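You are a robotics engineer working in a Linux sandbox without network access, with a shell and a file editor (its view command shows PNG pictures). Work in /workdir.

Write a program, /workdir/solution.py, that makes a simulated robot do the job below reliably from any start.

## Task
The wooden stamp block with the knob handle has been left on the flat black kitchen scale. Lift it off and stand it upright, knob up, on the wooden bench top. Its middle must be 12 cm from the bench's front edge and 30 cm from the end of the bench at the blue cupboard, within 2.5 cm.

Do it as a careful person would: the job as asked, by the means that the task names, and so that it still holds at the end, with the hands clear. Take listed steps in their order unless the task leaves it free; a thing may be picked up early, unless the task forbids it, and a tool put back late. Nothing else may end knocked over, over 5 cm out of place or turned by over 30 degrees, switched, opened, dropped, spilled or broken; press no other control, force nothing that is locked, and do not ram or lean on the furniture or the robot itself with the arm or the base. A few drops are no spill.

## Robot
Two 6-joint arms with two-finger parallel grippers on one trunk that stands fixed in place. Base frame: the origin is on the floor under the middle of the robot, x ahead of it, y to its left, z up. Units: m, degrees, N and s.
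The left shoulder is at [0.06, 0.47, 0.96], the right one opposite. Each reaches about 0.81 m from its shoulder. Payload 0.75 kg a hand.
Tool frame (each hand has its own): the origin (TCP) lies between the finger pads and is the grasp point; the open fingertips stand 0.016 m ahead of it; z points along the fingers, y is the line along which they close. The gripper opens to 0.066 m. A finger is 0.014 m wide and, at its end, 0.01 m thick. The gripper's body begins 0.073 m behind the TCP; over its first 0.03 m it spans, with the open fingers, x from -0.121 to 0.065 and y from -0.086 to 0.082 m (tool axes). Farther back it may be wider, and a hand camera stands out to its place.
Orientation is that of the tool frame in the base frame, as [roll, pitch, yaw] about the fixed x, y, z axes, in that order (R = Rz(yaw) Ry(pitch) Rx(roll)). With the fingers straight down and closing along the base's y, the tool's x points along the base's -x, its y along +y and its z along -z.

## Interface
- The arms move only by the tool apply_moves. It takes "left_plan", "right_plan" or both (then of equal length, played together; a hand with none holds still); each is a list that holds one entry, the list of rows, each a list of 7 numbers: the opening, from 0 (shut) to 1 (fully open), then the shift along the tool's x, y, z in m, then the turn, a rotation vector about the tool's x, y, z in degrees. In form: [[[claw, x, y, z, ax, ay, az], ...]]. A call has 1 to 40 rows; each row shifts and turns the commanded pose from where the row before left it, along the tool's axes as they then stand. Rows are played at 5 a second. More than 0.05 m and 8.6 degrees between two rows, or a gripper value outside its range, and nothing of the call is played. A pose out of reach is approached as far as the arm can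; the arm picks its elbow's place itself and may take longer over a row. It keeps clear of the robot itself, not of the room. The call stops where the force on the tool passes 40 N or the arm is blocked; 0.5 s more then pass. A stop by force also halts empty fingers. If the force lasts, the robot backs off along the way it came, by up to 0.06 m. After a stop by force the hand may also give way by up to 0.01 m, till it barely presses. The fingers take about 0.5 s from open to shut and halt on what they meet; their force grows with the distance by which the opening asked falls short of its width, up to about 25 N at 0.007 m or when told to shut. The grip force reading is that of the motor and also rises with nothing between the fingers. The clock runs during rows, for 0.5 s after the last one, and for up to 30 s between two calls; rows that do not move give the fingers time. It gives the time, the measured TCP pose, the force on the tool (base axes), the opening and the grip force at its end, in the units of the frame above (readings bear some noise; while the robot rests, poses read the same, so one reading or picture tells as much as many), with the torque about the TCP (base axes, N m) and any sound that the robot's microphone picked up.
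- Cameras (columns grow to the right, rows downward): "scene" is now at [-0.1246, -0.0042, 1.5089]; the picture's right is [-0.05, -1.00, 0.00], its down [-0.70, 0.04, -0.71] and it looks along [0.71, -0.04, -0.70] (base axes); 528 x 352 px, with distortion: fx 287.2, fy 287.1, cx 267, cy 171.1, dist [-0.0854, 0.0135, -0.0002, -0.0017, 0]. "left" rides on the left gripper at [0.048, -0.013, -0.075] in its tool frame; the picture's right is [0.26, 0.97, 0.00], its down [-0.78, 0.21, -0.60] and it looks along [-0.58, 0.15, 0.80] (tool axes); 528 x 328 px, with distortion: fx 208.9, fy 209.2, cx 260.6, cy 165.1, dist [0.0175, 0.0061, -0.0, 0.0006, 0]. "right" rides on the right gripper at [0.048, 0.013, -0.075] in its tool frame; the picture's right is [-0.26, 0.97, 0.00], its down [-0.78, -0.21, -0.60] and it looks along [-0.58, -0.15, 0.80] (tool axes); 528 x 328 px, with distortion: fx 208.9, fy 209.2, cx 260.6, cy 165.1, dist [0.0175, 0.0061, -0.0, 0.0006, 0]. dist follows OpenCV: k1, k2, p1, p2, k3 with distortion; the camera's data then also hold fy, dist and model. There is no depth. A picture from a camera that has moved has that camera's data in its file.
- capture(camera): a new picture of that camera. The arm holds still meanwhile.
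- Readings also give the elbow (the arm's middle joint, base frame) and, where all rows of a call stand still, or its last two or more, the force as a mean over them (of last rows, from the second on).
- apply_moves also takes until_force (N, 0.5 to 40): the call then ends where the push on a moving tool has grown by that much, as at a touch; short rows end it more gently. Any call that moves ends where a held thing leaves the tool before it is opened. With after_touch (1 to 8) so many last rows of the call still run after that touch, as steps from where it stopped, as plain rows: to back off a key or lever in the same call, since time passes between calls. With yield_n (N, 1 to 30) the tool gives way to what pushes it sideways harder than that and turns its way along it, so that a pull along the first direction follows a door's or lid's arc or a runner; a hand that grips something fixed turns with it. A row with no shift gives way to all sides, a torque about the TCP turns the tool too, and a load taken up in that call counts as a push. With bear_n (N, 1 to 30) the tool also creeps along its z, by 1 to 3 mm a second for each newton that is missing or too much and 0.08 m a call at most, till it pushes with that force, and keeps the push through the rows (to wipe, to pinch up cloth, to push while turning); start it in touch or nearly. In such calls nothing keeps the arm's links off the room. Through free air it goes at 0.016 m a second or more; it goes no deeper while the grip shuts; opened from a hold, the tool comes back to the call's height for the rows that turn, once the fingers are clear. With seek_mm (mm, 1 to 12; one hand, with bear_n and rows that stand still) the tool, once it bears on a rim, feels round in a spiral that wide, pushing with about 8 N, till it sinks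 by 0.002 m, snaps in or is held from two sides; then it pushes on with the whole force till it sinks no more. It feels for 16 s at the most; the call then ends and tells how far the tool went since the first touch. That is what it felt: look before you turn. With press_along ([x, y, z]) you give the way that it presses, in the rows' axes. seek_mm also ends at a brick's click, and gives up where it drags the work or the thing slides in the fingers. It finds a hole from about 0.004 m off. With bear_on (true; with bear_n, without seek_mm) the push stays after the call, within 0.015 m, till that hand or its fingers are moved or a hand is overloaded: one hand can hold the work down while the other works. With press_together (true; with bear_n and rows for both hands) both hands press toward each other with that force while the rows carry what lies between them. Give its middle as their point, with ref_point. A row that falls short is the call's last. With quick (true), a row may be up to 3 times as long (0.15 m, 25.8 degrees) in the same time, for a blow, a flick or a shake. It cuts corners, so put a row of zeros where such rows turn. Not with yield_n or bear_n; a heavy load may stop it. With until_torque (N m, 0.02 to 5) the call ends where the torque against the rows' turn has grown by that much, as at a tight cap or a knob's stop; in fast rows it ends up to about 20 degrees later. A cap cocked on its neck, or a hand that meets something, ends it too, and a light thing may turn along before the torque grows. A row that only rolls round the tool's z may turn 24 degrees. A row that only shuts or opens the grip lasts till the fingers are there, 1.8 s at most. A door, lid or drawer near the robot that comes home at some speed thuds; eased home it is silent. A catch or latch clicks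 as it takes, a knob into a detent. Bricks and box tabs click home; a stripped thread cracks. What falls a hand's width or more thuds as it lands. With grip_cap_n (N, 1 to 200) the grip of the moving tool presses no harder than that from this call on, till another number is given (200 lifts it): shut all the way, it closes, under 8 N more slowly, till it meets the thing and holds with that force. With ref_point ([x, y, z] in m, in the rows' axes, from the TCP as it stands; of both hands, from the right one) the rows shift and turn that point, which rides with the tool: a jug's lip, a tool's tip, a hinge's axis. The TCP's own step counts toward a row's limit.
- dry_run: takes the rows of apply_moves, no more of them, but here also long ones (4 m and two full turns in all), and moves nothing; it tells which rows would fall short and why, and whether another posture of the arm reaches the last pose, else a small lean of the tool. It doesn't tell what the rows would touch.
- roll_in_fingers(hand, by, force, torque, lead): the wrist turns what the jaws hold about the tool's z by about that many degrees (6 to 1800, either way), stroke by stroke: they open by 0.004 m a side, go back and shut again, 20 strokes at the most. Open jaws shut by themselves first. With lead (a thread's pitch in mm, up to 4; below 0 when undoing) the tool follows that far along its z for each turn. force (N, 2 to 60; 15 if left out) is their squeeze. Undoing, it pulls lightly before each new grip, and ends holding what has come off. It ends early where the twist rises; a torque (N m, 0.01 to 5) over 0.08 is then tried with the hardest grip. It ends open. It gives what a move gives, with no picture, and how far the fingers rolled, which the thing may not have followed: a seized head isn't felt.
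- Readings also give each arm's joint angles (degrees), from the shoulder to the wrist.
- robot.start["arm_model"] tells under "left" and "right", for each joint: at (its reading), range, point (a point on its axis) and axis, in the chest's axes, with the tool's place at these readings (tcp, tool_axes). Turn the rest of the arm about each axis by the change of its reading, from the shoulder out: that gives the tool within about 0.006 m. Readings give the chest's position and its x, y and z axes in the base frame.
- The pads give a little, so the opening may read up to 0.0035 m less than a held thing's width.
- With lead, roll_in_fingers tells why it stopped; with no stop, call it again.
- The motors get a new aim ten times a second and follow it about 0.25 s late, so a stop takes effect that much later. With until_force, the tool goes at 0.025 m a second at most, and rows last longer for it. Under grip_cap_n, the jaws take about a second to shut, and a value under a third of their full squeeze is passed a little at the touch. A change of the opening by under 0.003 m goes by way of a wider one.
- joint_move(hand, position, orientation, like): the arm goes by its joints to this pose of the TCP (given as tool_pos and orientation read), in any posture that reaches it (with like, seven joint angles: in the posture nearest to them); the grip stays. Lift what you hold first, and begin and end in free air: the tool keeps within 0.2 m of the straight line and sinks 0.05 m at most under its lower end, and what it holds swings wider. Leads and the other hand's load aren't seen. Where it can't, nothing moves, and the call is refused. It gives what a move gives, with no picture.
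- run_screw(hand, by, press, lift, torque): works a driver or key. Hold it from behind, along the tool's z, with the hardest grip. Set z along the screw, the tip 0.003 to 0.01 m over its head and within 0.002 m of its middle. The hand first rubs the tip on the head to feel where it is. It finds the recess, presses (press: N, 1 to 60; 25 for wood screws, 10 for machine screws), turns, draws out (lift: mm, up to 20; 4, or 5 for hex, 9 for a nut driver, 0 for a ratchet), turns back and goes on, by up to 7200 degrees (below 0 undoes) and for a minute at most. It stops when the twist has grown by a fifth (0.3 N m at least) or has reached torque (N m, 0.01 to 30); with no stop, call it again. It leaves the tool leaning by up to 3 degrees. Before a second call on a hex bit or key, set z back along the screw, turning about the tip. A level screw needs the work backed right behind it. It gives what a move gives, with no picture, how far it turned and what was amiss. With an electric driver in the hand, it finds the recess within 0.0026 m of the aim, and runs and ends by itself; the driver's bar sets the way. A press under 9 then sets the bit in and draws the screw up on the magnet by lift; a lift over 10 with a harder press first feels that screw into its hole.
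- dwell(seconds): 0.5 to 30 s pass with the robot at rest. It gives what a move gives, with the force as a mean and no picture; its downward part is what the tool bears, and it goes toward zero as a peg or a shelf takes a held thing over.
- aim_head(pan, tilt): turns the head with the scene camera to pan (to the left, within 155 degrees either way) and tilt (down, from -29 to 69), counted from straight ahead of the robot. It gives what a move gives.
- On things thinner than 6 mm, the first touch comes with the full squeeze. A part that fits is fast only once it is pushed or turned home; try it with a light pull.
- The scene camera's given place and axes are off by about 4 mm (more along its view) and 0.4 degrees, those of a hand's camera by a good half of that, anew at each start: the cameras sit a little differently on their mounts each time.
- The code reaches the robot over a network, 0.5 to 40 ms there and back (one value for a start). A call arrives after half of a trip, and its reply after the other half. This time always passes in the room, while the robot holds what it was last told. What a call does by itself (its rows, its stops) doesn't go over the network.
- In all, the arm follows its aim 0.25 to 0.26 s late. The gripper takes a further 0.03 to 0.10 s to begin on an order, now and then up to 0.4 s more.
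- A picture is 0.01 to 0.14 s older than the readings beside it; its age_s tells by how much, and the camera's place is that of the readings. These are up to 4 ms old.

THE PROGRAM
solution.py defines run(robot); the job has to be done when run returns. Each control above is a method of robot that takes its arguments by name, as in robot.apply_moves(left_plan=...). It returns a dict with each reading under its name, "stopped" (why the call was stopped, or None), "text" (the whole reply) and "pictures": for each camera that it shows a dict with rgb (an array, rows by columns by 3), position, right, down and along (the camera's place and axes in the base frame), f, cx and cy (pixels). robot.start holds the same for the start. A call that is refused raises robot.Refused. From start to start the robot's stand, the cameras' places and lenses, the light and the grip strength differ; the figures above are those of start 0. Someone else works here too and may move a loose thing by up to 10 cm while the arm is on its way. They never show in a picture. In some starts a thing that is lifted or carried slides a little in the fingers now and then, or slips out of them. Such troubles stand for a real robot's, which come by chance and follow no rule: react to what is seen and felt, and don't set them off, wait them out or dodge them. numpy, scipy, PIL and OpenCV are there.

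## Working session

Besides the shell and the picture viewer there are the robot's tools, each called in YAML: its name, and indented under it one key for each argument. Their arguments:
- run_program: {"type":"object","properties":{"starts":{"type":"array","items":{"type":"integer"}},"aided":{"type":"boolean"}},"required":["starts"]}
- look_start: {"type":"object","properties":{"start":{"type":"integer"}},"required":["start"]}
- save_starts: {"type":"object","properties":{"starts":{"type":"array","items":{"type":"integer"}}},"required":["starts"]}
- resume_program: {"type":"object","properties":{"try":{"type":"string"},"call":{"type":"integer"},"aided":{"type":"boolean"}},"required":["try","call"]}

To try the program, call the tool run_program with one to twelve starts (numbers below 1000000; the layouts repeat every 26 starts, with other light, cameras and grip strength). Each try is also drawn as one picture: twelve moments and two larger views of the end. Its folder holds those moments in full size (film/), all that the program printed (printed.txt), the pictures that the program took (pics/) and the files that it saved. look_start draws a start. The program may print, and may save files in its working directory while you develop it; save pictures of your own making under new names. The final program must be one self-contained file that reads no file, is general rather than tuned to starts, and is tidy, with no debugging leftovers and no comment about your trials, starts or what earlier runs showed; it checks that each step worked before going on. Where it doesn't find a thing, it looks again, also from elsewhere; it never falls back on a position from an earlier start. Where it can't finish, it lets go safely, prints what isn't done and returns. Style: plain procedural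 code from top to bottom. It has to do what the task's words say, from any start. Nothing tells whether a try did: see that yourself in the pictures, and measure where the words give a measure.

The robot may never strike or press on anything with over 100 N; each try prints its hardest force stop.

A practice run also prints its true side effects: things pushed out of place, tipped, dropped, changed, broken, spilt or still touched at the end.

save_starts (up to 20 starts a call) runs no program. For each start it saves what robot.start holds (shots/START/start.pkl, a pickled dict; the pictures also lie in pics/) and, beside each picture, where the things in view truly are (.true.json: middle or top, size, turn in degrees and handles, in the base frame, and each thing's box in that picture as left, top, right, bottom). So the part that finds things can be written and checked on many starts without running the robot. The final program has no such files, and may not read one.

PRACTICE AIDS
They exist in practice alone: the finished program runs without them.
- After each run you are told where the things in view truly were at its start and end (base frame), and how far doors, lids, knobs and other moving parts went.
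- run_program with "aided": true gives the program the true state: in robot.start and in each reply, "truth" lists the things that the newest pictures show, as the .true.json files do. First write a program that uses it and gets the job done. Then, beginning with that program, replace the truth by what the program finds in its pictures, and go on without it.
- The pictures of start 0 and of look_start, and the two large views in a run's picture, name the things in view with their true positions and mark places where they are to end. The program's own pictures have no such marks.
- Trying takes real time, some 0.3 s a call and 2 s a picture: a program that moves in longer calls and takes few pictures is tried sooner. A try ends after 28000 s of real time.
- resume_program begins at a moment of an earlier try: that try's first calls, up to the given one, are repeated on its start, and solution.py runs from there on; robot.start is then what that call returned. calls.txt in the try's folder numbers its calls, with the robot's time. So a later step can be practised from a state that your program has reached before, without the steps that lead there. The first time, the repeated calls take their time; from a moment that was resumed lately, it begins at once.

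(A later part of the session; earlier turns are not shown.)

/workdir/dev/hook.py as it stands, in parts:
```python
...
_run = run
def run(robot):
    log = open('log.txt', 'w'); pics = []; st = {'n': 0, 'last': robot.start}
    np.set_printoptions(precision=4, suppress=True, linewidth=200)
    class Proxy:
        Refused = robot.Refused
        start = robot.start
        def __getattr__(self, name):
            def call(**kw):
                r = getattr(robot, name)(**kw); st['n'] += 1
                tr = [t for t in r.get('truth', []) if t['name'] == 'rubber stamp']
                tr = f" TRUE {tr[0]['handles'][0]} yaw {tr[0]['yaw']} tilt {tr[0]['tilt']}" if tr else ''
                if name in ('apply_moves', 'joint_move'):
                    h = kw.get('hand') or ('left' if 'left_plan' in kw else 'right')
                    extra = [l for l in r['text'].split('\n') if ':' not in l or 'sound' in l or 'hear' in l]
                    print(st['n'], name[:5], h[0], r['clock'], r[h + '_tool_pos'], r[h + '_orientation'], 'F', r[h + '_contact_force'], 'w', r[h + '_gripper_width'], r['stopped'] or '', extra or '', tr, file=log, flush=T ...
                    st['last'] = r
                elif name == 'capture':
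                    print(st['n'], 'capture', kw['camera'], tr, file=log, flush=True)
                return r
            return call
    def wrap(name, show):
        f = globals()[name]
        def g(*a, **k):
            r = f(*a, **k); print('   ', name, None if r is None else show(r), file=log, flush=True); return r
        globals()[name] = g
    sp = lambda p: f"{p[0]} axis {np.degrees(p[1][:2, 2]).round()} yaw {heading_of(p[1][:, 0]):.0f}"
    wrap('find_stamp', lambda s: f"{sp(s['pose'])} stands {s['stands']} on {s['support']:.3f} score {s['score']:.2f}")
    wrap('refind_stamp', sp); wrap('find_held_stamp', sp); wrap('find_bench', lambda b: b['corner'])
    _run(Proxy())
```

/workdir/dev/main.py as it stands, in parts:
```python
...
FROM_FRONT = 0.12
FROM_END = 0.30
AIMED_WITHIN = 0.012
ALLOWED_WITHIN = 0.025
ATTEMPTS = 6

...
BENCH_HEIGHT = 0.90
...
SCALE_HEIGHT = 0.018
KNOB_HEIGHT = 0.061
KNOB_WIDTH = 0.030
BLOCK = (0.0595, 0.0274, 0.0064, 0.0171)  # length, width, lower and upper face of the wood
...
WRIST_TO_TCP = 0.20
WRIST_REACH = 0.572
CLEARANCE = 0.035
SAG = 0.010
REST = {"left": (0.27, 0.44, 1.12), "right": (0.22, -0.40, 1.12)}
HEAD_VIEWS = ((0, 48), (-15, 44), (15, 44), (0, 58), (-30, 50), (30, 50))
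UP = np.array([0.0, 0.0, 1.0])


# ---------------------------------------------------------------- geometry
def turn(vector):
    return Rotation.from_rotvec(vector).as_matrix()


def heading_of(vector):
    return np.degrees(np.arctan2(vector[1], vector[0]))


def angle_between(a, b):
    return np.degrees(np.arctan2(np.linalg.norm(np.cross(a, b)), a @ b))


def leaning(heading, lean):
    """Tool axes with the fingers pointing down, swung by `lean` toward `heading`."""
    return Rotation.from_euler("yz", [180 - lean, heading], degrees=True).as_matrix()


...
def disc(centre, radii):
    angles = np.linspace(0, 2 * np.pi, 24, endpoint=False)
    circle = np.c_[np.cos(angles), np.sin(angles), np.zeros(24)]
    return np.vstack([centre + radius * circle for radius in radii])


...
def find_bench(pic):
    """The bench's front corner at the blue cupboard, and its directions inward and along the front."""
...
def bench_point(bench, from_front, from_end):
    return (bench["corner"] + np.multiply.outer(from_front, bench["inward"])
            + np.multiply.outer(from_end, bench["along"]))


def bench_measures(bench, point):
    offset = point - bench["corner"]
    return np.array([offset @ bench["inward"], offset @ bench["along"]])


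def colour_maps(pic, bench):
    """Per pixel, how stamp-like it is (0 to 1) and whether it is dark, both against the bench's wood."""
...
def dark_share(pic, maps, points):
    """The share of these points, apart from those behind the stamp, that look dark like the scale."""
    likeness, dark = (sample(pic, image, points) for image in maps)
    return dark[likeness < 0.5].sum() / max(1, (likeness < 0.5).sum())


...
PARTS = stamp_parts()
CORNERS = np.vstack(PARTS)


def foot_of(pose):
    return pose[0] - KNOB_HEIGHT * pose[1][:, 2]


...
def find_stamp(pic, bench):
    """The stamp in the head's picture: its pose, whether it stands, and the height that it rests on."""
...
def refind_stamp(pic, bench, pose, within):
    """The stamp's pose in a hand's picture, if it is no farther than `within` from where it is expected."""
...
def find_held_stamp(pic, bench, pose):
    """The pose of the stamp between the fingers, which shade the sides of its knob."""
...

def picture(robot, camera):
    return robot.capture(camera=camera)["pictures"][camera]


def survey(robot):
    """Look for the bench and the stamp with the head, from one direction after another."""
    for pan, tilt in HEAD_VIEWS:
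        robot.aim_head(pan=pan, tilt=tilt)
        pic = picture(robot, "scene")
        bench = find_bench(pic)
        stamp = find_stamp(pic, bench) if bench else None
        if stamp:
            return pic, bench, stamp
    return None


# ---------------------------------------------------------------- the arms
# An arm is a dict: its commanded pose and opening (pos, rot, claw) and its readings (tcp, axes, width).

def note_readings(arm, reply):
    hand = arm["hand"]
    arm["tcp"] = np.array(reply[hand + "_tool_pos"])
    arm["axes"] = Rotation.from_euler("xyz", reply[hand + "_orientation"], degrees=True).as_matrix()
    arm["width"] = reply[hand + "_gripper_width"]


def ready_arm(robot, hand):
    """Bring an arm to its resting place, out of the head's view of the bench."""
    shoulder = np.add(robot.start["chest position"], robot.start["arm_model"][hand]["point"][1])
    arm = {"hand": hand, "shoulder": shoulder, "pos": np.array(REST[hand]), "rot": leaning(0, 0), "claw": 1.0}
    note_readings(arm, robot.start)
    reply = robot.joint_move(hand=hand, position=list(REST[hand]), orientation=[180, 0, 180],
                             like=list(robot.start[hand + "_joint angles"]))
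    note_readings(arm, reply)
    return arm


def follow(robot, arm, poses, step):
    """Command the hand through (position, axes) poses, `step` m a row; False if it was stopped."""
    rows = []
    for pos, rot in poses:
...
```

```bash
cd /workdir && cp dev/main.py dev/main_v1.py && python - <<'E'
p='dev/main.py'; s=open(p).read()
head=s[:s.index("def picture(robot, camera):")]
head=head.replace('''WRIST_REACH = 0.572
CLEARANCE = 0.035
SAG = 0.010
REST = {"left": (0.27, 0.44, 1.12), "right": (0.22, -0.40, 1.12)}
HEAD_VIEWS = ((0, 48), (-15, 44), (15, 44), (0, 58), (-30, 50), (30, 50))
''','''WRIST_REACH = 0.572
WRIST_TWIST = 75
CLEARANCE = 0.035  # under the carried stamp
SAG = 0.010  # by which the soft arm may stay below its command
REST = {"left": (0.27, 0.44, 1.12), "right": (0.22, -0.40, 1.12)}
HEAD_VIEWS = ((0, 48), (-15, 44), (15, 44), (0, 58), (-30, 50), (30, 50))
HAND_VIEWS = (("left", (0.36, 0.25, 1.12)), ("left", (0.36, 0.12, 1.12)), ("right", (0.34, -0.10, 1.12)))
''')
head=head.replace('''def leaning(heading, lean):
    """Tool axes with the fingers pointing down, swung by `lean` toward `heading`."""
    return Rotation.from_euler("yz", [180 - lean, heading], degrees=True).as_matrix()
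''','''def leaning(heading, lean, roll=0):
    """Tool axes with the fingers pointing down, rolled about themselves and swung by `lean` toward `heading`."""
    return Rotation.from_euler("zyz", [roll, 180 - lean, heading], degrees=True).as_matrix()
''')
head=head.replace('''def angle_between(a, b):
    return np.degrees(np.arctan2(np.linalg.norm(np.cross(a, b)), a @ b))
''','''def wrapped(angle):
    return (angle + 180) % 360 - 180
''')
head=head.replace('''def foot_of(pose):
    return pose[0] - KNOB_HEIGHT * pose[1][:, 2]
''','''def knob_height(axes):
    """How high the middle of the knob is over the lowest point of a stamp with these axes."""
    return KNOB_HEIGHT * np.clip(axes[2, 2], 0, 1) if False else -(CORNERS @ axes[2]).min()
''')
tail='''def picture(robot, camera):
    return robot.capture(camera=camera)["pictures"][camera]


# ---------------------------------------------------------------- the arms
# An arm is a dict: its commanded pose and opening (pos, rot, claw) and its readings (tcp, axes, width).

def note_readings(arm, reply):
    hand = arm["hand"]
    arm["tcp"] = np.array(reply[hand + "_tool_pos"])
    arm["axes"] = Rotation.from_euler("xyz", reply[hand + "_orientation"], degrees=True).as_matrix()
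    arm["width"] = reply[hand + "_gripper_width"]


def new_arm(robot, hand):
    shoulder = np.add(robot.start["chest position"], robot.start["arm_model"][hand]["point"][1])
    arm = {"hand": hand, "shoulder": shoulder, "claw": 1.0}
    note_readings(arm, robot.start)
    arm["pos"], arm["rot"] = arm["tcp"], arm["axes"]
    return arm


def follow(robot, arm, poses, step):
    """Command the hand through (position, axes) poses, `step` m a row; False if it was stopped."""
    rows = []
    for pos, rot in poses:
        swing = Rotation.from_matrix(arm["rot"].T @ rot).as_rotvec()
        count = max(1, int(np.ceil(max(np.linalg.norm(pos - arm["pos"]) / step, np.linalg.norm(swing) / 0.14))))
        for i in range(count):
            shift = (arm["rot"] @ turn(swing * i / count)).T @ (pos - arm["pos"]) / count
            rows.append([arm["claw"]] + shift.tolist() + np.degrees(swing / count).tolist())
        arm["pos"], arm["rot"] = pos, rot
    for first in range(0, len(rows), 40):
        reply = robot.apply_moves(**{arm["hand"] + "_plan": [rows[first:first + 40]]})
        note_readings(arm, reply)
        if reply["stopped"]:
            arm["pos"], arm["rot"] = arm["tcp"], arm["axes"]
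            return False
    return True


def move(robot, arm, pos, rot=None, step=0.03):
    return follow(robot, arm, [(pos, arm["rot"] if rot is None else rot)], step)


def move_onto(robot, arm, pos):
    """Move so that the reading, which trails the command, comes to `pos`."""
    return move(robot, arm, pos + arm["pos"] - arm["tcp"], step=0.012)


def set_claw(robot, arm, claw):
    arm["claw"] = claw
    return move(robot, arm, arm["pos"])


def holds_knob(arm):
    return arm["claw"] == 0 and 0.5 * KNOB_WIDTH < arm["width"] < 1.3 * KNOB_WIDTH


def go_to_rest(robot, arm):
    """Take a free hand to its resting place, out of the head's view of the bench; True if it got there."""
    hand, rest = arm["hand"], np.array(REST[arm["hand"]])
    try:
        note_readings(arm, robot.joint_move(hand=hand, position=rest.tolist(), orientation=[180, 0, 180],
                                            like=list(robot.start[hand + "_joint angles"])))
    except robot.Refused:
        return move(robot, arm, rest, leaning(0, 0))
    if np.linalg.norm(arm["tcp"] - rest) > 0.03:
        arm["pos"], arm["rot"] = arm["tcp"], arm["axes"]
        return move(robot, arm, rest, leaning(0, 0))
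    arm["pos"], arm["rot"] = rest, leaning(0, 0)
    return True


def outward(arm, point):
    return heading_of(point - arm["shoulder"])


def within_reach(arm, point, grip):
    """Whether the arm can hold its hand at that point in that grip: (heading, lean, roll)."""
    wrist = point - WRIST_TO_TCP * leaning(*grip)[:, 2]
    return (np.linalg.norm(wrist - arm["shoulder"]) < WRIST_REACH
            and abs(wrapped(grip[0] - outward(arm, point))) < WRIST_TWIST)


def possible_grips(arms, stamp, spot):
    """Ways to move the stamp, the best first: an arm, its grip at the knob and its grip at the spot."""
    knob, axes = stamp["pose"]
    if stamp["stands"]:
        for lean in range(35, 70, 5):
            for arm in arms:
                yield arm, (outward(arm, knob), lean, 0), (outward(arm, spot), lean, 0)
        return
    # A lying stamp is taken leaning toward its block; half a turn of the wrist then stands it up.
    to_block = heading_of(-axes[:, 2])
    for arm in arms:
        yield arm, (to_block, 42, 0), (outward(arm, spot) + 20, 43, 180)
    # Where no arm can lean that way, the stamp is first laid down turned to a way that one can.
    handy = [heading for heading in sorted(range(-120, 121, 10), key=abs)
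             if any(within_reach(arm, spot + CLEARANCE * UP, (heading, 38, 0)) for arm in arms)]
    for askew in (0, 180, 20, -20, 160, 200):
        for arm in arms:
            for heading in handy:
                yield arm, (wrapped(to_block + askew), 40, 0), (wrapped(heading + askew), 40, 0)


def choose_grips(arms, stamp, spot):
    knob, axes = stamp["pose"]
    for arm, take, put in possible_grips(arms, stamp, spot):
        over_spot = spot + (knob_height(leaning(*put) @ leaning(*take).T @ axes) + CLEARANCE) * UP
        if within_reach(arm, knob + CLEARANCE * UP, take) and within_reach(arm, over_spot, put):
            return arm, np.array(take), np.array(put)
    return None


# ---------------------------------------------------------------- the steps of the job

def survey(robot, arms):
    """Look for the bench and the stamp: with the head in one direction after another, then with the hands."""
    bench = None
    for pan, tilt in HEAD_VIEWS:
        robot.aim_head(pan=pan, tilt=tilt)
        pic = picture(robot, "scene")
        in_view = find_bench(pic)
        stamp = find_stamp(pic, in_view) if in_view else None
        if stamp:
            return pic, in_view, stamp
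        bench = bench or in_view
    for hand, place in HAND_VIEWS if bench else ():
        arm = next(arm for arm in arms if arm["hand"] == hand)
        move(robot, arm, np.array(place), leaning(outward(arm, place), 0))
        pic = picture(robot, hand)
        if not go_to_rest(robot, arm):
            return None
        stamp = find_stamp(pic, bench)
        if stamp:
            return pic, bench, stamp
    return None


def reach_for_knob(robot, arm, bench, stamp, rot):
    """Bring the open fingers round the knob, looking at each stage; the stamp's pose as the hand sees it."""
    pose = stamp["pose"]
    # A standing knob is taken deep between the pads; at a lying one the fingertips must clear the bench.
    seat = rot @ [0.002, 0, 0.008] if stamp["stands"] else 0.006 * UP
    if not move(robot, arm, pose[0] + rot @ [0.025, 0, -0.11] + 0.02 * UP * (not stamp["stands"]), rot):
        return None
    pose = refind_stamp(picture(robot, arm["hand"]), bench, pose, 0.04)
    if pose is None:
        return None
    for standoff in ([0.006, 0, -0.055], [0, 0, -0.018], [0, 0, 0]):
        if not move_onto(robot, arm, pose[0] + seat + rot @ standoff):
            return None
        pose = refind_stamp(picture(robot, arm["hand"]), bench, pose, 0.02)
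        if pose is None:
            return None
    return pose if np.linalg.norm(pose[0] + seat - arm["tcp"]) < 0.009 else None


def in_tool(arm, pose):
    return arm["axes"].T @ (pose[0] - arm["tcp"]), arm["axes"].T @ pose[1]


def look_at_held(robot, arm, bench, held):
    """How the stamp sits in the hand now, in the tool's axes; None if it has left the fingers."""
    if not holds_knob(arm):
        return None
    expected = arm["tcp"] + arm["axes"] @ held[0], arm["axes"] @ held[1]
    pose = find_held_stamp(picture(robot, arm["hand"]), bench, expected)
    return held if pose is None else in_tool(arm, pose)


def hand_over(place, rot, held):
    """Where the hand is when the held stamp has its knob over `place` and its lowest point at that height."""
    return place + knob_height(rot @ held[1]) * UP - rot @ held[0]


def carrying_path(pic, bench, start, spot, count):
    """Places from `start` to the spot that are clear of the bench and of the scale."""
    maps = colour_maps(pic, bench)
    path = np.linspace(start, spot, count)
    for point in path:
        around = disc(np.r_[point[:2], BENCH_HEIGHT], [0.02, 0.04, 0.06])
        point[2] = BENCH_HEIGHT + CLEARANCE + SCALE_HEIGHT * (dark_share(pic, maps, around) > 0.02)
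    return path


def set_down(robot, arm):
    """Lower the hand in short steps until it no longer follows, ease the push off again and open."""
    lags = [arm["tcp"][2] - arm["pos"][2]]
    for _ in range(24):
        if not move(robot, arm, arm["pos"] - 0.004 * UP) or not holds_knob(arm):
            return False
        lags.append(arm["tcp"][2] - arm["pos"][2])
        if len(lags) > 3 and lags[-1] > np.median(lags[-6:-2]) + 0.0045:
            return move(robot, arm, arm["pos"] + 0.004 * UP) and set_claw(robot, arm, 1.0)
    return False


def withdraw(robot, arm):
    """Set down what the hand still holds, back it off along its fingers and take it to its resting place."""
    if holds_knob(arm):
        set_down(robot, arm)
    if arm["claw"] < 1:
        set_claw(robot, arm, 1.0)
    high = REST[arm["hand"]][2] - 0.03
    if arm["pos"][2] < high:
        back = arm["pos"] - 0.07 * arm["rot"][:, 2] + 0.02 * UP
        over = back + 0.2 * (REST[arm["hand"]] - back)
        follow(robot, arm, [(back, arm["rot"]), (np.r_[over[:2], max(over[2], high)], arm["rot"])], 0.02)
    return go_to_rest(robot, arm)


def transfer(robot, pic, bench, stamp, spot, arm, take, put):
    """One attempt to take the stamp to the spot. Returns what went wrong, if anything."""
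    pose = reach_for_knob(robot, arm, bench, stamp, leaning(*take))
    if pose is None:
        return "the stamp was not where the hand came to take it"
    # The hand and the head place the same knob differently; that difference carries over to the spot.
    offset = pose[0] - stamp["pose"][0]
    held = in_tool(arm, pose)
    at_spot = leaning(*put)
    plumb = at_spot @ held[1][:, 2]
    if not set_claw(robot, arm, 0.0) or not holds_knob(arm):
        return "the fingers did not get the knob"

    if not move(robot, arm, arm["pos"] + (CLEARANCE + SAG) * UP, step=0.01):
        return "the lift was stopped"
    held = look_at_held(robot, arm, bench, held)
    if held is None:
        return "the stamp slipped out of the fingers in the lift"

    start = stamp["pose"][0]
    count = 2 + int(max(np.linalg.norm((spot - start)[:2]) / 0.02, np.abs(put - take).sum() / 7))
    rots = [leaning(*grip) for grip in np.linspace(take, put, count)]
    path = carrying_path(pic, bench, start, spot, count) + offset
    if not follow(robot, arm, [(hand_over(place, rot, held), rot) for place, rot in zip(path, rots)][1:], 0.025):
        return "the carry was stopped"
    held = look_at_held(robot, arm, bench, held)
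    if held is None:
        return "the stamp slipped out of the fingers on the way"

    # If the stamp has swung in the fingers, the hand tips it back so that it lands flat.
    tip = Rotation.align_vectors([plumb], [at_spot @ held[1][:, 2]])[0]
    if plumb[2] > 0.9 and np.degrees(tip.magnitude()) > 6:
        at_spot = turn(tip.as_rotvec() * min(1, np.radians(15) / tip.magnitude())) @ at_spot
    above = hand_over(spot + offset + (0.008 + SAG) * UP, at_spot, held)
    lag = (arm["pos"] - arm["tcp"]) * [0.5, 0.5, 0]
    if not move(robot, arm, above + lag, at_spot, step=0.006) or not set_down(robot, arm):
        return "the stamp did not come to rest on the bench"
    return None


def run(robot):
    left, right = arms = [new_arm(robot, "left"), new_arm(robot, "right")]
    if not go_to_rest(robot, right) or not go_to_rest(robot, left):
        print("Not done: the arms could not be taken out of the way; the stamp was not touched.")
        return

    for attempt in range(ATTEMPTS + 1):
        seen = survey(robot, arms)
        if seen is None:
            print("Not done: the bench's corner and the stamp were not both found.")
            return
        pic, bench, stamp = seen
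        spot = bench_point(bench, FROM_FRONT, FROM_END)
        from_front, from_end = bench_measures(bench, stamp["pose"][0])
        miss = np.hypot(from_front - FROM_FRONT, from_end - FROM_END)
        state = (f"the stamp {'stands' if stamp['stands'] else 'lies'} {100 * from_front:.1f} cm "
                 f"from the front edge and {100 * from_end:.1f} cm from the end at the cupboard")
        on_bench = stamp["stands"] and stamp["support"] == BENCH_HEIGHT
        if on_bench and miss < (AIMED_WITHIN if attempt < ATTEMPTS else ALLOWED_WITHIN):
            print(f"Done: {state}.")
            return
        grips = choose_grips(arms, stamp, spot)
        if attempt == ATTEMPTS or grips is None:
            print(f"Not done: {state}{'' if grips else ', out of reach'}.")
            return
        trouble = transfer(robot, pic, bench, stamp, spot, *grips)
        if trouble:
            print(f"Attempt {attempt + 1}: {trouble}.")
        if not withdraw(robot, grips[0]):
            print("Not done: the hand has let go, but could not be taken clear of the bench.")
            return
'''
s=head+tail
s=s.replace('''    return KNOB_HEIGHT * np.clip(axes[2, 2], 0, 1) if False else -(CORNERS @ axes[2]).min()
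''','''    return -(CORNERS @ axes[2]).min()
''')
s=s.replace('''CORNERS = np.vstack(PARTS)
''','''SOLE = PARTS[0][::2] - BLOCK[2] * UP
CORNERS = np.vstack(PARTS + [SOLE])
''')
s=s.replace("ATTEMPTS = 6","ATTEMPTS = 8")
open(p,'w').write(s)
E
cat > dev/t3.py <<'E'
import sys; sys.path.insert(0,'/workdir/dev')
from main import *
print(SOLE+KNOB_HEIGHT*UP, knob_height(np.eye(3)))
arms=[{'hand':'left','shoulder':np.array([.06,.47,.96])},{'hand':'right','shoulder':np.array([.06,-.47,.96])}]
for name,s,g in (('A',(.462,.15),(.418,-.1)),('B',(.512,.2),(.468,-.05)),('C',(.462,.2),(.418,-.05))):
    spot=np.r_[g,.9]
    for f in (0,.25,.5,.75,1):
        p=np.array(s)*(1-f)+np.array(g)*f; line=''
        for th in range(-180,180,10):
            knob=np.r_[p,.915+.018*(f<.3)]; n=0; t=th
            for n in range(1,5):
                axes=turn(np.radians(t-90)*UP)@turn([np.radians(89),0,0])
                r=choose_grips(arms,{'pose':(knob,axes),'stands':False},spot)
                if r is None: n='x'; break
                if r[2][2]==180: break
                t=t+r[2][0]-r[1][0]; knob=spot+.015*UP
            line+=str(n)
        print(name,f,line)
    r=choose_grips(arms,{'pose':(np.r_[s,.979],np.eye(3)),'stands':True},spot); print(r[0]['hand'],r[1:],)
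    r=choose_grips(arms,{'pose':(np.r_[g,.961],np.eye(3)),'stands':True},spot); print(r[0]['hand'],r[1:],)
E
python dev/t3.py
```

```text
[[-0.02975 -0.0137   0.     ]
 [-0.02975  0.0137   0.     ]
 [ 0.02975 -0.0137   0.     ]
 [ 0.02975  0.0137   0.     ]] 0.061
A 0 2222x4444444444444444422222222222222
A 0.25 2222x4444444444444444421122222222222
A 0.5 222444444444444444111111111112222222
A 0.75 444444444444444411111111111111122222
A 1 444444444444444211111111111111122x44
left (array([-38.52048748,  45.        ,   0.        ]), array([-57.86829559,  45.        ,   0.        ]))
right (array([45.9443504, 35.       ,  0.       ]), array([45.9443504, 35.       ,  0.       ]))
B 0 22222x221111111111111112222222222222
B 0.25 2222x2211111111111111122222222222222
B 0.5 222xx2211111111111111222222222222222
B 0.75 222222221111111111111111111122222222
B 1 222222222211111111111111111111222222
left (array([-30.85177795,  40.        ,   0.        ]), array([-51.88172363,  40.        ,   0.        ]))
right (array([45.83031549, 35.        ,  0.        ]), array([45.83031549, 35.        ,  0.        ]))
C 0 222222221111111111111112222222222222
C 0.25 222222211111111111111122222222222222
C 0.5 222222111111111111111111111222222222
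C 0.75 222222111111111111111111111111222222
C 1 222222221111111111111111111111122222
left (array([-33.88695946,  35.        ,   0.        ]), array([-55.45408379,  35.        ,   0.        ]))
left (array([-55.45408379,  35.        ,   0.        ]), array([-55.45408379,  35.        ,   0.        ]))
```

```bash
cd /workdir && python - <<'E'
p='dev/main.py'; s=open(p).read()
s=s.replace('''        spot = bench_point(bench, FROM_FRONT, FROM_END)
        from_front''','''        spot = bench_point(bench, *((FROM_FRONT, FROM_END) if stamp["stands"] else RIGHTING_PLACE))
        from_front''')
s=s.replace('''ATTEMPTS = 8
''','''ATTEMPTS = 8
RIGHTING_PLACE = (0.09, 0.32)  # for a fallen stamp: from the front and from the end, in easy reach of both arms
''')
open(p,'w').write(s)
t=open('dev/t3.py').read()
t=t.replace("    spot=np.r_[g,.9]\n","    spot=np.r_[g,.9]+[-.03,.02,0]\n").replace("    r=choose_grips(arms,{'pose':(np.r_[s,.979]","    spot=np.r_[g,.9]\n    r=choose_grips(arms,{'pose':(np.r_[s,.979]")
t=t.replace("(0,.25,.5,.75,1)","(-.2,0,.25,.5,.75,1,1.3)")
open('dev/t3.py','w').write(t)
E
python dev/t3.py | tail -n +5 | grep -v array
```

```text
A -0.2 222222221111111111111112222222222222
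A 0 222222211111111111111122222222222222
A 0.25 222222211111111111111121122222222222
A 0.5 222222211111111111111111111112222222
A 0.75 222222221111111111111111111111122222
A 1 222222222211111211111111111111122222
A 1.3 222222222222222111111111111111222222
B -0.2 222222221111111111111112222222222222
B 0 222222221111111111111112222222222222
B 0.25 222222211111111111111122222222222222
B 0.5 222222211111111111111222222222222222
B 0.75 222222221111111111111111111122222222
B 1 222222222211111111111111111111222222
B 1.3 222222222222222111111111111111222222
C -0.2 222222221111111111111112222222222222
C 0 222222221111111111111112222222222222
C 0.25 222222211111111111111122222222222222
C 0.5 222222111111111111111111111222222222
C 0.75 222222111111111111111111111111222222
C 1 222222221111111111111111111111122222
C 1.3 222222222222122211111111111111122222
```

```bash
cd /workdir && cat dev/main.py dev/hook.py > solution.py && python -c "import solution"
```

```text
(no output)
```

run_program:
  starts: [28,0,1,14]
  aided: true

```text
start 28: the program ran to its end; ended at 71 s after 63 calls; force stops 0; side effects: none; picture: runs/009_start28/film.png
truly, at the start (base frame, m): rubber stamp middle [0.462, 0.2, 0.957], turned 0.0 degrees; packing bench top top [0.619, 0.4, 0.9], turned -90.0 degrees; kitchen scale middle [0.444, 0.2, 0.909], turned -90.0 degrees; kitchen scale tare button middle [0.358, 0.145, 0.919], slid to -0.0 (shut 0.0, open 0.002); lot card middle [0.384, 0.43, 0.901], turned -90.0 degrees; large sizing ring middle [0.66, 0.136, 0.949], turned 0.0 degrees; marker pen middle [0.674, 0.3, 0.909], turned -82.0 degrees; right packing bench drawer middle [0.492, 0.071, 0.778], slid to 0.0 (shut 0.0, open 0.415); lot card middle [0.394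, 0.58, 0.901], turned -86.0 degrees; ink pad middle [0.584, 0.54, 0.908], turned 0.0 degrees; small onion middle [0.657, -0.094, 0.938], turned 0.0 degrees; onion middle [0.666, -0.024, 0.941], turned 0.0 degrees; onion middle [0.664, -0.191, 0.939], turned 0.0 degrees; onion middle [0.732, 0.02, 0.944], turned 0.0 degrees
truly, at the end (base frame, m): rubber stamp middle [0.428, -0.04, 0.939], turned -11.0 degrees; packing bench top top [0.619, 0.4, 0.9], turned -90.0 degrees; lot card middle [0.384, 0.43, 0.901], turned -90.0 degrees; lot card middle [0.394, 0.58, 0.901], turned -86.0 degrees; kitchen scale middle [0.444, 0.2, 0.909], turned -90.0 degrees; ink pad middle [0.584, 0.54, 0.908], turned 0.0 degrees
truly, parts that move: kitchen scale tare button slides from 0 (shut) to 2 (open) mm: -0 at the start, -0 to -0 on the way, -0 at the end; right packing bench drawer slides from 0 (shut) to 415 (open) mm: 0 at the start, 0 to 0 on the way, 0 at the end
Attempt 1: the carry was stopped.
Attempt 2: the carry was stopped.
Done: the stamp stands 12.4 cm from the front edge and 30.3 cm from the end at the cupboard.

start 0: the program ran to its end; ended at 34 s after 29 calls; force stops 0; side effects: none; picture: runs/009_start0/film.png
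truly, at the start (base frame, m): rubber stamp middle [0.462, 0.15, 0.957], turned 0.0 degrees; packing bench top top [0.619, 0.35, 0.9], turned -90.0 degrees; kitchen scale tare button middle [0.358, 0.095, 0.919], slid to -0.0 (shut 0.0, open 0.002); kitchen scale middle [0.444, 0.15, 0.909], turned -90.0 degrees; lot card middle [0.384, 0.38, 0.901], turned -90.0 degrees; large sizing ring middle [0.66, 0.086, 0.949], turned 0.0 degrees; right packing bench drawer middle [0.492, 0.021, 0.778], slid to 0.0 (shut 0.0, open 0.415); lot card middle [0.394, 0.53, 0.901], turned -86.0 degrees; marker pen middle [0.674, 0.25, 0.909], turned -82.0 degrees; small onion middle [0.657, -0.144, 0.938], turned 0.0 degrees; ink pad middle [0.584, 0.49, 0.908], turned 0.0 degrees; onion middle [0.666, -0.074, 0.941], turned 0.0 degrees
truly, at the end (base frame, m): rubber stamp middle [0.423, -0.102, 0.939], turned -19.0 degrees; packing bench top top [0.619, 0.35, 0.9], turned -90.0 degrees; lot card middle [0.384, 0.38, 0.901], turned -90.0 degrees; lot card middle [0.394, 0.53, 0.901], turned -86.0 degrees; ink pad middle [0.584, 0.49, 0.908], turned 0.0 degrees; kitchen scale middle [0.444, 0.15, 0.909], turned -90.0 degrees; kitchen scale tare button middle [0.358, 0.095, 0.919], slid to -0.0 (shut 0.0, open 0.002)
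truly, parts that move: kitchen scale tare button slides from 0 (shut) to 2 (open) mm: -0 at the start, -0 to -0 on the way, -0 at the end; right packing bench drawer slides from 0 (shut) to 415 (open) mm: 0 at the start, 0 to 0 on the way, 0 at the end
Done: the stamp stands 12.4 cm from the front edge and 29.8 cm from the end at the cupboard.

start 1: the program ran to its end; ended at 32 s after 29 calls; force stops 0; side effects: none; picture: runs/009_start1/film.png
truly, at the start (base frame, m): rubber stamp middle [0.512, 0.2, 0.957], turned 0.0 degrees; packing bench top top [0.669, 0.4, 0.9], turned -90.0 degrees; kitchen scale tare button middle [0.408, 0.145, 0.919], slid to -0.0 (shut 0.0, open 0.002); kitchen scale middle [0.494, 0.2, 0.909], turned -90.0 degrees; lot card middle [0.434, 0.43, 0.901], turned -90.0 degrees; lot card middle [0.444, 0.58, 0.901], turned -86.0 degrees; large sizing ring middle [0.71, 0.136, 0.949], turned 0.0 degrees; right packing bench drawer middle [0.542, 0.071, 0.778], slid to 0.0 (shut 0.0, open 0.415); marker pen middle [0.724, 0.3, 0.909], turned -82.0 degrees; ink pad middle [0.634, 0.54, 0.908], turned 0.0 degrees
truly, at the end (base frame, m): rubber stamp middle [0.468, -0.054, 0.939], turned -22.0 degrees; packing bench top top [0.669, 0.4, 0.9], turned -90.0 degrees; lot card middle [0.434, 0.43, 0.901], turned -90.0 degrees; lot card middle [0.444, 0.58, 0.901], turned -86.0 degrees; kitchen scale tare button middle [0.408, 0.145, 0.919], slid to -0.0 (shut 0.0, open 0.002); kitchen scale middle [0.494, 0.2, 0.909], turned -90.0 degrees; ink pad middle [0.634, 0.54, 0.908], turned 0.0 degrees
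truly, parts that move: kitchen scale tare button slides from 0 (shut) to 2 (open) mm: -0 at the start, -0 to -0 on the way, -0 at the end; right packing bench drawer slides from 0 (shut) to 415 (open) mm: 0 at the start, 0 to 0 on the way, 0 at the end
Done: the stamp stands 11.9 cm from the front edge and 29.6 cm from the end at the cupboard.

start 14: the program ran to its end; ended at 32 s after 29 calls; force stops 0; side effects: none; picture: runs/009_start14/film.png
truly, at the start (base frame, m): rubber stamp middle [0.462, 0.2, 0.957], turned 0.0 degrees; packing bench top top [0.619, 0.4, 0.9], turned -90.0 degrees; kitchen scale tare button middle [0.358, 0.145, 0.919], slid to -0.0 (shut 0.0, open 0.002); kitchen scale middle [0.444, 0.2, 0.909], turned -90.0 degrees; lot card middle [0.384, 0.43, 0.901], turned -90.0 degrees; large sizing ring middle [0.66, 0.136, 0.949], turned 0.0 degrees; right packing bench drawer middle [0.492, 0.071, 0.778], slid to 0.0 (shut 0.0, open 0.415); small onion middle [0.657, -0.094, 0.938], turned 0.0 degrees; onion middle [0.666, -0.024, 0.941], turned 0.0 degrees; marker pen middle [0.674, 0.3, 0.909], turned -82.0 degrees; onion middle [0.664, -0.191, 0.939], turned 0.0 degrees
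truly, at the end (base frame, m): rubber stamp middle [0.415, -0.049, 0.939], turned -20.0 degrees; packing bench top top [0.619, 0.4, 0.9], turned -90.0 degrees; lot card middle [0.384, 0.43, 0.901], turned -90.0 degrees; lot card middle [0.394, 0.58, 0.901], turned -86.0 degrees; kitchen scale middle [0.444, 0.2, 0.909], turned -90.0 degrees; ink pad middle [0.584, 0.54, 0.908], turned 0.0 degrees
truly, parts that move: kitchen scale tare button slides from 0 (shut) to 2 (open) mm: -0 at the start, -0 to -0 on the way, -0 at the end; right packing bench drawer slides from 0 (shut) to 415 (open) mm: 0 at the start, 0 to 0 on the way, 0 at the end
Done: the stamp stands 11.5 cm from the front edge and 29.6 cm from the end at the cupboard.
```

```bash
cd /workdir && grep -v "refind\|find_bench" runs/009_start28/log.txt | sed -n '9,60p' | sed -e 's/apply //' | cut -c1-330
```

```text
9 l 12.1 [0.4566, 0.1946, 0.9977] [-180.0, 33.5, 144.9] F [-11.9, 7.6, -1.7] w 0.0659    TRUE [0.462, 0.2, 0.979] yaw 0.0 tilt 0
10 capture left  TRUE [0.462, 0.2, 0.979] yaw 0.0 tilt 0
11 l 13.2 [0.4652, 0.1904, 0.9813] [-180.0, 33.7, 144.9] F [-8.6, 5.5, 0.1] w 0.0659    TRUE [0.462, 0.2, 0.979] yaw 0.0 tilt 0
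12 capture left  TRUE [0.462, 0.2, 0.979] yaw 0.0 tilt 0
13 l 15.0 [0.4657, 0.1901, 0.9814] [180.0, 33.9, 144.8] F [-7.6, 3.8, 1.4] w 0.0302    TRUE [0.462, 0.199, 0.979] yaw 0.0 tilt 0
14 l 16.5 [0.4683, 0.1891, 1.0071] [179.8, 31.9, 144.8] F [0.6, -0.5, -9.6] w 0.0313    TRUE [0.464, 0.198, 1.004] yaw 1.0 tilt 2
15 capture left  TRUE [0.464, 0.198, 1.004] yaw 1.0 tilt 2
    find_held_stamp [0.4626 0.1913 1.0117] axis [-1.  4.] yaw 4
16 l 17.7 [0.4669, 0.1751, 1.0091] [179.9, 33.3, 143.7] F [8.3, -6.9, 1.2] w 0.0001 stopped in row 3 (left hand): the held thing left the tool; the commanded pose is now the measured one   TRUE [0.462, 0.205, 0.979] yaw 9.0 tilt 0
17 l 18.8 [0.4669, 0.1774, 1.0061] [-179.9, 32.9, 143.9] F [11.0, -8.5, 4.9] w 0.0657    TRUE [0.462, 0.205, 0.979] yaw 9.0 tilt 0
18 l 21.0 [0.4049, 0.2469, 1.0907] [-180.0, 33.2, 143.8] F [11.4, -9.7, 4.3] w 0.0657    TRUE [0.462, 0.205, 0.979] yaw 9.0 tilt 0
19 joint l 22.6 [0.2745, 0.4381, 1.1155] [180.0, -0.7, 179.8] F [10.2, -2.6, 6.7] w 0.0657    TRUE [0.462, 0.205, 0.979] yaw 9.0 tilt 0
21 capture scene  TRUE [0.462, 0.205, 0.979] yaw 9.0 tilt 0
    find_stamp [0.4495 0.1985 0.979 ] axis [0. 0.] yaw 15 stands True on 0.918 score 0.80
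22 l 27.5 [0.3801, 0.2493, 1.0551] [-180.0, 34.4, 145.5] F [-0.1, 0.2, 6.6] w 0.0657    TRUE [0.462, 0.205, 0.979] yaw 9.0 tilt 0
23 capture left  TRUE [0.462, 0.205, 0.979] yaw 9.0 tilt 0
24 l 29.7 [0.4381, 0.2091, 1.0176] [-180.0, 33.5, 145.2] F [-12.1, 7.1, -2.1] w 0.0657    TRUE [0.462, 0.205, 0.979] yaw 9.0 tilt 0
25 capture left  TRUE [0.462, 0.205, 0.979] yaw 9.0 tilt 0
26 l 31.0 [0.456, 0.1983, 0.996] [180.0, 33.5, 145.0] F [-12.2, 6.9, -2.0] w 0.0657    TRUE [0.462, 0.205, 0.979] yaw 9.0 tilt 0
27 capture left  TRUE [0.462, 0.205, 0.979] yaw 9.0 tilt 0
28 l 32.1 [0.4649, 0.1955, 0.9819] [-180.0, 33.9, 145.1] F [-4.5, 1.9, 3.8] w 0.0657    TRUE [0.462, 0.205, 0.979] yaw 9.0 tilt 0
29 capture left  TRUE [0.462, 0.205, 0.979] yaw 9.0 tilt 0
30 l 33.8 [0.4665, 0.1951, 0.9824] [-179.8, 34.4, 145.2] F [-1.9, -0.7, 4.7] w 0.03    TRUE [0.461, 0.204, 0.979] yaw 9.0 tilt 0
31 l 35.3 [0.4679, 0.1947, 1.006] [-179.8, 32.0, 145.2] F [1.1, -0.7, -10.2] w 0.03    TRUE [0.463, 0.204, 1.003] yaw 10.0 tilt 2
32 capture left  TRUE [0.463, 0.204, 1.003] yaw 10.0 tilt 2
    find_held_stamp [0.461  0.1976 1.0099] axis [-1.  5.] yaw 14
33 l 37.8 [0.4466, 0.0642, 0.9988] [-179.8, 32.7, 134.0] F [13.8, -14.7, -0.2] w 0.0 stopped in row 9 (left hand): the held thing left the tool; the commanded pose is now the measured one   TRUE [0.451, 0.137, 0.979] yaw 2.0 tilt 0
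34 l 38.9 [0.4461, 0.0665, 0.9984] [-179.9, 32.5, 134.1] F [13.6, -14.8, 1.6] w 0.0655    TRUE [0.451, 0.137, 0.979] yaw 2.0 tilt 0
35 l 41.2 [0.3893, 0.1638, 1.0954] [-179.8, 33.1, 134.1] F [12.0, -11.8, 6.7] w 0.0655    TRUE [0.451, 0.137, 0.979] yaw 2.0 tilt 0
36 joint l 42.9 [0.2752, 0.4384, 1.1158] [-179.9, -0.6, 179.6] F [10.4, -1.4, 7.0] w 0.0655    TRUE [0.451, 0.137, 0.979] yaw 2.0 tilt 0
38 capture scene  TRUE [0.451, 0.137, 0.979] yaw 2.0 tilt 0
    find_stamp [0.4392 0.1315 0.979 ] axis [0. 0.] yaw -173 stands True on 0.918 score 0.83
39 l 48.5 [0.3741, 0.1908, 1.0469] [180.0, 33.8, 138.4] F [-7.5, 7.8, -3.7] w 0.0655    TRUE [0.451, 0.137, 0.979] yaw 2.0 tilt 0
40 capture left  TRUE [0.451, 0.137, 0.979] yaw 2.0 tilt 0
41 l 50.6 [0.4269, 0.1458, 1.0269] [179.9, 33.8, 138.2] F [-10.8, 9.3, -3.1] w 0.0655    TRUE [0.451, 0.137, 0.979] yaw 2.0 tilt 0
42 capture left  TRUE [0.451, 0.137, 0.979] yaw 2.0 tilt 0
43 l 52.1 [0.4449, 0.1305, 0.9968] [179.9, 33.7, 138.2] F [-11.3, 10.4, -1.4] w 0.0655    TRUE [0.451, 0.137, 0.979] yaw 2.0 tilt 0
44 capture left  TRUE [0.451, 0.137, 0.979] yaw 2.0 tilt 0
45 l 53.1 [0.4511, 0.1249, 0.9808] [179.9, 33.8, 138.2] F [-10.0, 7.8, 0.0] w 0.0655    TRUE [0.451, 0.137, 0.979] yaw 2.0 tilt 0
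46 capture left  TRUE [0.451, 0.137, 0.979] yaw 2.0 tilt 0
47 l 54.8 [0.4523, 0.1249, 0.9805] [179.6, 33.9, 138.0] F [-8.1, 8.4, 0.2] w 0.0299    TRUE [0.45, 0.135, 0.979] yaw 2.0 tilt 0
48 l 56.3 [0.455, 0.1226, 1.0096] [179.7, 32.4, 138.0] F [-3.3, 2.0, -7.6] w 0.0299    TRUE [0.453, 0.133, 1.008] yaw 2.0 tilt 2
49 capture left  TRUE [0.453, 0.133, 1.008] yaw 2.0 tilt 2
    find_held_stamp [0.45   0.1264 1.016 ] axis [-0.  6.] yaw -174
50 l 59.1 [0.4245, -0.046, 0.9881] [-179.9, 33.6, 124.7] F [-13.4, 19.9, -6.6] w 0.0299    TRUE [0.426, -0.033, 0.986] yaw -11.0 tilt 0
51 capture left  TRUE [0.425, -0.033, 0.986] yaw -11.0 tilt 0
    find_held_stamp [ 0.4199 -0.0413  0.9956] axis [1. 6.] yaw 172
52 l 60.6 [0.4255, -0.0512, 0.9771] [179.9, 34.0, 124.3] F [2.8, -2.9, 6.1] w 0.0299    TRUE [0.426, -0.037, 0.975] yaw -11.0 tilt 0
53 l 61.3 [0.4258, -0.0515, 0.9728] [179.9, 34.0, 124.3] F [2.1, -3.0, 6.4] w 0.0299    TRUE [0.427, -0.038, 0.971] yaw -11.0 tilt 0
54 l 62.0 [0.4257, -0.0515, 0.9682] [179.9, 34.0, 124.3] F [2.7, -2.9, 6.3] w 0.0299    TRUE [0.426, -0.038, 0.966] yaw -11.0 tilt 0
55 l 62.7 [0.4259, -0.0519, 0.9645] [179.9, 34.0, 124.3] F [3.3, -2.5, 7.2] w 0.0299    TRUE [0.426, -0.038, 0.962] yaw -11.0 tilt 0
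56 l 63.5 [0.4264, -0.0528, 0.9633] [179.9, 34.5, 124.3] F [7.2, -11.9, 11.9] w 0.0299    TRUE [0.427, -0.039, 0.961] yaw -11.0 tilt 0
```

```bash
cd /workdir && python - <<'E'
p='dev/main.py'; s=open(p).read()
s=s.replace('''    if holds_knob(arm):
        set_down(robot, arm)
    if arm["claw"] < 1:
        set_claw(robot, arm, 1.0)
''','''    if holds_knob(arm):
        set_down(robot, arm)
    if arm["width"] < 0.005:
        # Empty fingers rise first: opening them beside a dropped stamp could knock it over.
        move(robot, arm, arm["pos"] + 0.04 * UP - 0.01 * arm["rot"][:, 2], step=0.02)
    if arm["claw"] < 1:
        set_claw(robot, arm, 1.0)
''')
s=s.replace('''    if not move(robot, arm, arm["pos"] + (CLEARANCE + SAG) * UP, step=0.01):
        return "the lift was stopped"
    held = look_at_held(robot, arm, bench, held)
    if held is None:
        return "the stamp slipped out of the fingers in the lift"
''','''    lifted = move(robot, arm, arm["pos"] + (CLEARANCE + SAG) * UP, step=0.01)
    held = look_at_held(robot, arm, bench, held)
    if held is None:
        return "the stamp slipped out of the fingers in the lift"
    if not lifted:
        return "the lift was stopped"
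''')
s=s.replace('''    if not follow(robot, arm, [(hand_over(place, rot, held), rot) for place, rot in zip(path, rots)][1:], 0.025):
        return "the carry was stopped"
    held = look_at_held(robot, arm, bench, held)
    if held is None:
        return "the stamp slipped out of the fingers on the way"
''','''    carried = follow(robot, arm, [(hand_over(place, rot, held), rot) for place, rot in zip(path, rots)][1:], 0.025)
    held = look_at_held(robot, arm, bench, held)
    if held is None:
        return "the stamp slipped out of the fingers on the way"
    if not carried:
        return "the carry was stopped"
''')
s=s.replace("ATTEMPTS = 8","ATTEMPTS = 10")
open(p,'w').write(s)
h=open('dev/hook.py').read()
h=h.replace("    _run(Proxy())","    wrap('choose_grips', lambda g: f'{g[0][\"hand\"]} {g[1].round()} {g[2].round()}')\n    if 'prelude' in globals(): prelude(Proxy(), log)\n    _run(Proxy())")
open('dev/hook.py','w').write(h)
E
cat > dev/topple.py <<'E'

# ---- practice only: tip the stamp over first
def prelude(robot, log):
    import os, re
    seed = int(abs(robot.start['left_tool_pos'][0] * 1e4 + robot.start['right_tool_pos'][1] * 1e5))
    rng = np.random.default_rng(seed + SEED)
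    left, right = arms = [new_arm(robot, "left"), new_arm(robot, "right")]
    go_to_rest(robot, right); go_to_rest(robot, left)
    pic, bench, stamp = survey(robot, arms)
    spot = bench_point(bench, FROM_FRONT, FROM_END)
    arm, take, put = choose_grips(arms, stamp, spot)
    pose = reach_for_knob(robot, arm, bench, stamp, leaning(*take))
    held = in_tool(arm, pose)
    set_claw(robot, arm, 0.0)
    move(robot, arm, arm['pos'] + 0.05 * UP)
    f = rng.choice([0.05, 0.25, 0.4, 0.55, 0.75, 0.95]); side = rng.choice([-1, 1]); yaw = rng.uniform(-25, 5)
    place = stamp['pose'][0] * (1 - f) + spot * f; place[2] = 0.918 + 0.02 if f < 0.5 else 0.92
    rot = turn(np.radians(yaw) * UP) @ turn([np.radians(side * 38), 0, 0]) @ leaning(*take)
    if side < 0: rot = turn(np.radians(yaw) * UP) @ turn([np.radians(-38), 0, 0]) @ leaning(*take)
    goal = hand_over(place, rot, held)
    move(robot, arm, np.r_[goal[:2], arm['pos'][2]], leaning(*take), 0.02)
    move(robot, arm, goal, rot, 0.02)
    set_claw(robot, arm, 1.0)
    move(robot, arm, arm['pos'] + 0.05 * UP - 0.04 * rot[:, 2])
    withdraw(robot, arm)
    print('PRELUDE DONE', f, side, yaw, file=log)
    robot.start.update({k: v for k, v in robot.dwell(seconds=0.5).items() if 'tool_pos' in k or 'orientation' in k})
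E
(cat dev/main.py; echo "SEED=0"; cat dev/topple.py dev/hook.py) > solution.py; python -c "import solution"
```

```text
(no output)
```

run_program:
  starts: [0,1,2,3]
  aided: true

```text
start 0: the program ran to its end; ended at 138 s after 113 calls; force stops 0; side effects: none; picture: runs/010_start0/film.png
truly, at the start (base frame, m): rubber stamp middle [0.462, 0.15, 0.957], turned 0.0 degrees; packing bench top top [0.619, 0.35, 0.9], turned -90.0 degrees; kitchen scale tare button middle [0.358, 0.095, 0.919], slid to -0.0 (shut 0.0, open 0.002); kitchen scale middle [0.444, 0.15, 0.909], turned -90.0 degrees; lot card middle [0.384, 0.38, 0.901], turned -90.0 degrees; large sizing ring middle [0.66, 0.086, 0.949], turned 0.0 degrees; right packing bench drawer middle [0.492, 0.021, 0.778], slid to 0.0 (shut 0.0, open 0.415); lot card middle [0.394, 0.53, 0.901], turned -86.0 degrees; marker pen middle [0.674, 0.25, 0.909], turned -82.0 degrees; small onion middle [0.657, -0.144, 0.938], turned 0.0 degrees; ink pad middle [0.584, 0.49, 0.908], turned 0.0 degrees; onion middle [0.666, -0.074, 0.941], turned 0.0 degrees
truly, at the end (base frame, m): rubber stamp middle [0.415, -0.1, 0.939], turned 41.0 degrees; packing bench top top [0.619, 0.35, 0.9], turned -90.0 degrees; lot card middle [0.384, 0.38, 0.901], turned -90.0 degrees; lot card middle [0.394, 0.53, 0.901], turned -86.0 degrees; ink pad middle [0.584, 0.49, 0.908], turned 0.0 degrees; kitchen scale middle [0.444, 0.15, 0.909], turned -90.0 degrees; kitchen scale tare button middle [0.358, 0.095, 0.919], slid to -0.0 (shut 0.0, open 0.002)
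truly, parts that move: kitchen scale tare button slides from 0 (shut) to 2 (open) mm: -0 at the start, -0 to -0 on the way, -0 at the end; right packing bench drawer slides from 0 (shut) to 415 (open) mm: 0 at the start, 0 to 0 on the way, 0 at the end
Attempt 1: the stamp was not where the hand came to take it.
Done: the stamp stands 11.5 cm from the front edge and 30.0 cm from the end at the cupboard.

start 1: the program ran to its end; ended at 112 s after 90 calls; force stops 0; side effects: none; picture: runs/010_start1/film.png
truly, at the start (base frame, m): rubber stamp middle [0.512, 0.2, 0.957], turned 0.0 degrees; packing bench top top [0.669, 0.4, 0.9], turned -90.0 degrees; kitchen scale tare button middle [0.408, 0.145, 0.919], slid to -0.0 (shut 0.0, open 0.002); kitchen scale middle [0.494, 0.2, 0.909], turned -90.0 degrees; lot card middle [0.434, 0.43, 0.901], turned -90.0 degrees; lot card middle [0.444, 0.58, 0.901], turned -86.0 degrees; large sizing ring middle [0.71, 0.136, 0.949], turned 0.0 degrees; right packing bench drawer middle [0.542, 0.071, 0.778], slid to 0.0 (shut 0.0, open 0.415); marker pen middle [0.724, 0.3, 0.909], turned -82.0 degrees; ink pad middle [0.634, 0.54, 0.908], turned 0.0 degrees
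truly, at the end (base frame, m): rubber stamp middle [0.466, -0.044, 0.939], turned -124.0 degrees; packing bench top top [0.669, 0.4, 0.9], turned -90.0 degrees; lot card middle [0.434, 0.43, 0.901], turned -90.0 degrees; lot card middle [0.444, 0.58, 0.901], turned -86.0 degrees; kitchen scale tare button middle [0.408, 0.145, 0.919], slid to -0.0 (shut 0.0, open 0.002); kitchen scale middle [0.494, 0.2, 0.909], turned -90.0 degrees; ink pad middle [0.634, 0.54, 0.908], turned 0.0 degrees
truly, parts that move: kitchen scale tare button slides from 0 (shut) to 2 (open) mm: -0 at the start, -0 to -0 on the way, -0 at the end; right packing bench drawer slides from 0 (shut) to 415 (open) mm: 0 at the start, 0 to 0 on the way, 0 at the end
Done: the stamp stands 12.2 cm from the front edge and 30.2 cm from the end at the cupboard.

start 2: the program ran to its end; ended at 53 s after 50 calls; force stops 0; side effects: none; picture: runs/010_start2/film.png
truly, at the start (base frame, m): rubber stamp middle [0.462, 0.2, 0.957], turned 0.0 degrees; packing bench top top [0.619, 0.4, 0.9], turned -90.0 degrees; kitchen scale tare button middle [0.358, 0.145, 0.919], slid to -0.0 (shut 0.0, open 0.002); kitchen scale middle [0.444, 0.2, 0.909], turned -90.0 degrees; lot card middle [0.384, 0.43, 0.901], turned -90.0 degrees; right packing bench drawer middle [0.492, 0.071, 0.778], slid to 0.0 (shut 0.0, open 0.415); small onion middle [0.657, -0.094, 0.938], turned 0.0 degrees; large sizing ring middle [0.66, 0.136, 0.949], turned 0.0 degrees; onion middle [0.666, -0.024, 0.941], turned 0.0 degrees; onion middle [0.664, -0.191, 0.939], turned 0.0 degrees; lot card middle [0.394, 0.58, 0.901], turned -86.0 degrees
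truly, at the end (base frame, m): rubber stamp middle [0.422, -0.054, 0.939], turned 0.0 degrees; packing bench top top [0.619, 0.4, 0.9], turned -90.0 degrees; lot card middle [0.384, 0.43, 0.901], turned -90.0 degrees; lot card middle [0.394, 0.58, 0.901], turned -86.0 degrees; kitchen scale middle [0.444, 0.2, 0.909], turned -90.0 degrees; ink pad middle [0.584, 0.54, 0.908], turned 0.0 degrees
truly, parts that move: kitchen scale tare button slides from 0 (shut) to 2 (open) mm: -0 at the start, -0 to -0 on the way, -0 at the end; right packing bench drawer slides from 0 (shut) to 415 (open) mm: 0 at the start, 0 to 0 on the way, 0 at the end
Done: the stamp stands 12.2 cm from the front edge and 29.6 cm from the end at the cupboard.

start 3: the program ran to its end; ended at 88 s after 77 calls; force stops 0; side effects: none; picture: runs/010_start3/film.png
truly, at the start (base frame, m): rubber stamp middle [0.462, 0.15, 0.957], turned 0.0 degrees; packing bench top top [0.619, 0.35, 0.9], turned -90.0 degrees; kitchen scale tare button middle [0.358, 0.095, 0.919], slid to -0.0 (shut 0.0, open 0.002); lot card middle [0.394, 0.53, 0.901], turned -86.0 degrees; microfibre cloth middle [0.485, 0.919, 0.903]; kitchen scale middle [0.444, 0.15, 0.909], turned -90.0 degrees; left packing bench drawer middle [0.492, 0.679, 0.778], slid to 0.0 (shut 0.0, open 0.415); right packing bench drawer middle [0.492, 0.021, 0.778], slid to 0.0 (shut 0.0, open 0.415); scrubbing brush middle [0.674, 0.683, 0.942], turned -90.0 degrees; lot card middle [0.384, 0.38, 0.901], turned -90.0 degrees; small onion middle [0.657, -0.144, 0.938], turned 0.0 degrees; ink pad middle [0.584, 0.49, 0.908], turned 0.0 degrees; onion middle [0.666, -0.074, 0.941], turned 0.0 degrees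; large sizing ring middle [0.66, 0.086, 0.949], turned 0.0 degrees; onion middle [0.664, -0.241, 0.939], turned 0.0 degrees; hand brush middle [0.709, 0.95, 0.939], turned -90.0 degrees
truly, at the end (base frame, m): rubber stamp middle [0.418, -0.097, 0.939], turned 173.0 degrees; packing bench top top [0.619, 0.35, 0.9], turned -90.0 degrees; lot card middle [0.384, 0.38, 0.901], turned -90.0 degrees; lot card middle [0.394, 0.53, 0.901], turned -86.0 degrees; ink pad middle [0.584, 0.49, 0.908], turned 0.0 degrees; kitchen scale middle [0.444, 0.15, 0.909], turned -90.0 degrees
truly, parts that move: kitchen scale tare button slides from 0 (shut) to 2 (open) mm: -0 at the start, -0 to -0 on the way, -0 at the end; left packing bench drawer slides from 0 (shut) to 415 (open) mm: 0 at the start, 0 to 0 on the way, 0 at the end; right packing bench drawer slides from 0 (shut) to 415 (open) mm: 0 at the start, 0 to 0 on the way, 0 at the end
Done: the stamp stands 11.8 cm from the front edge and 30.0 cm from the end at the cupboard.
```

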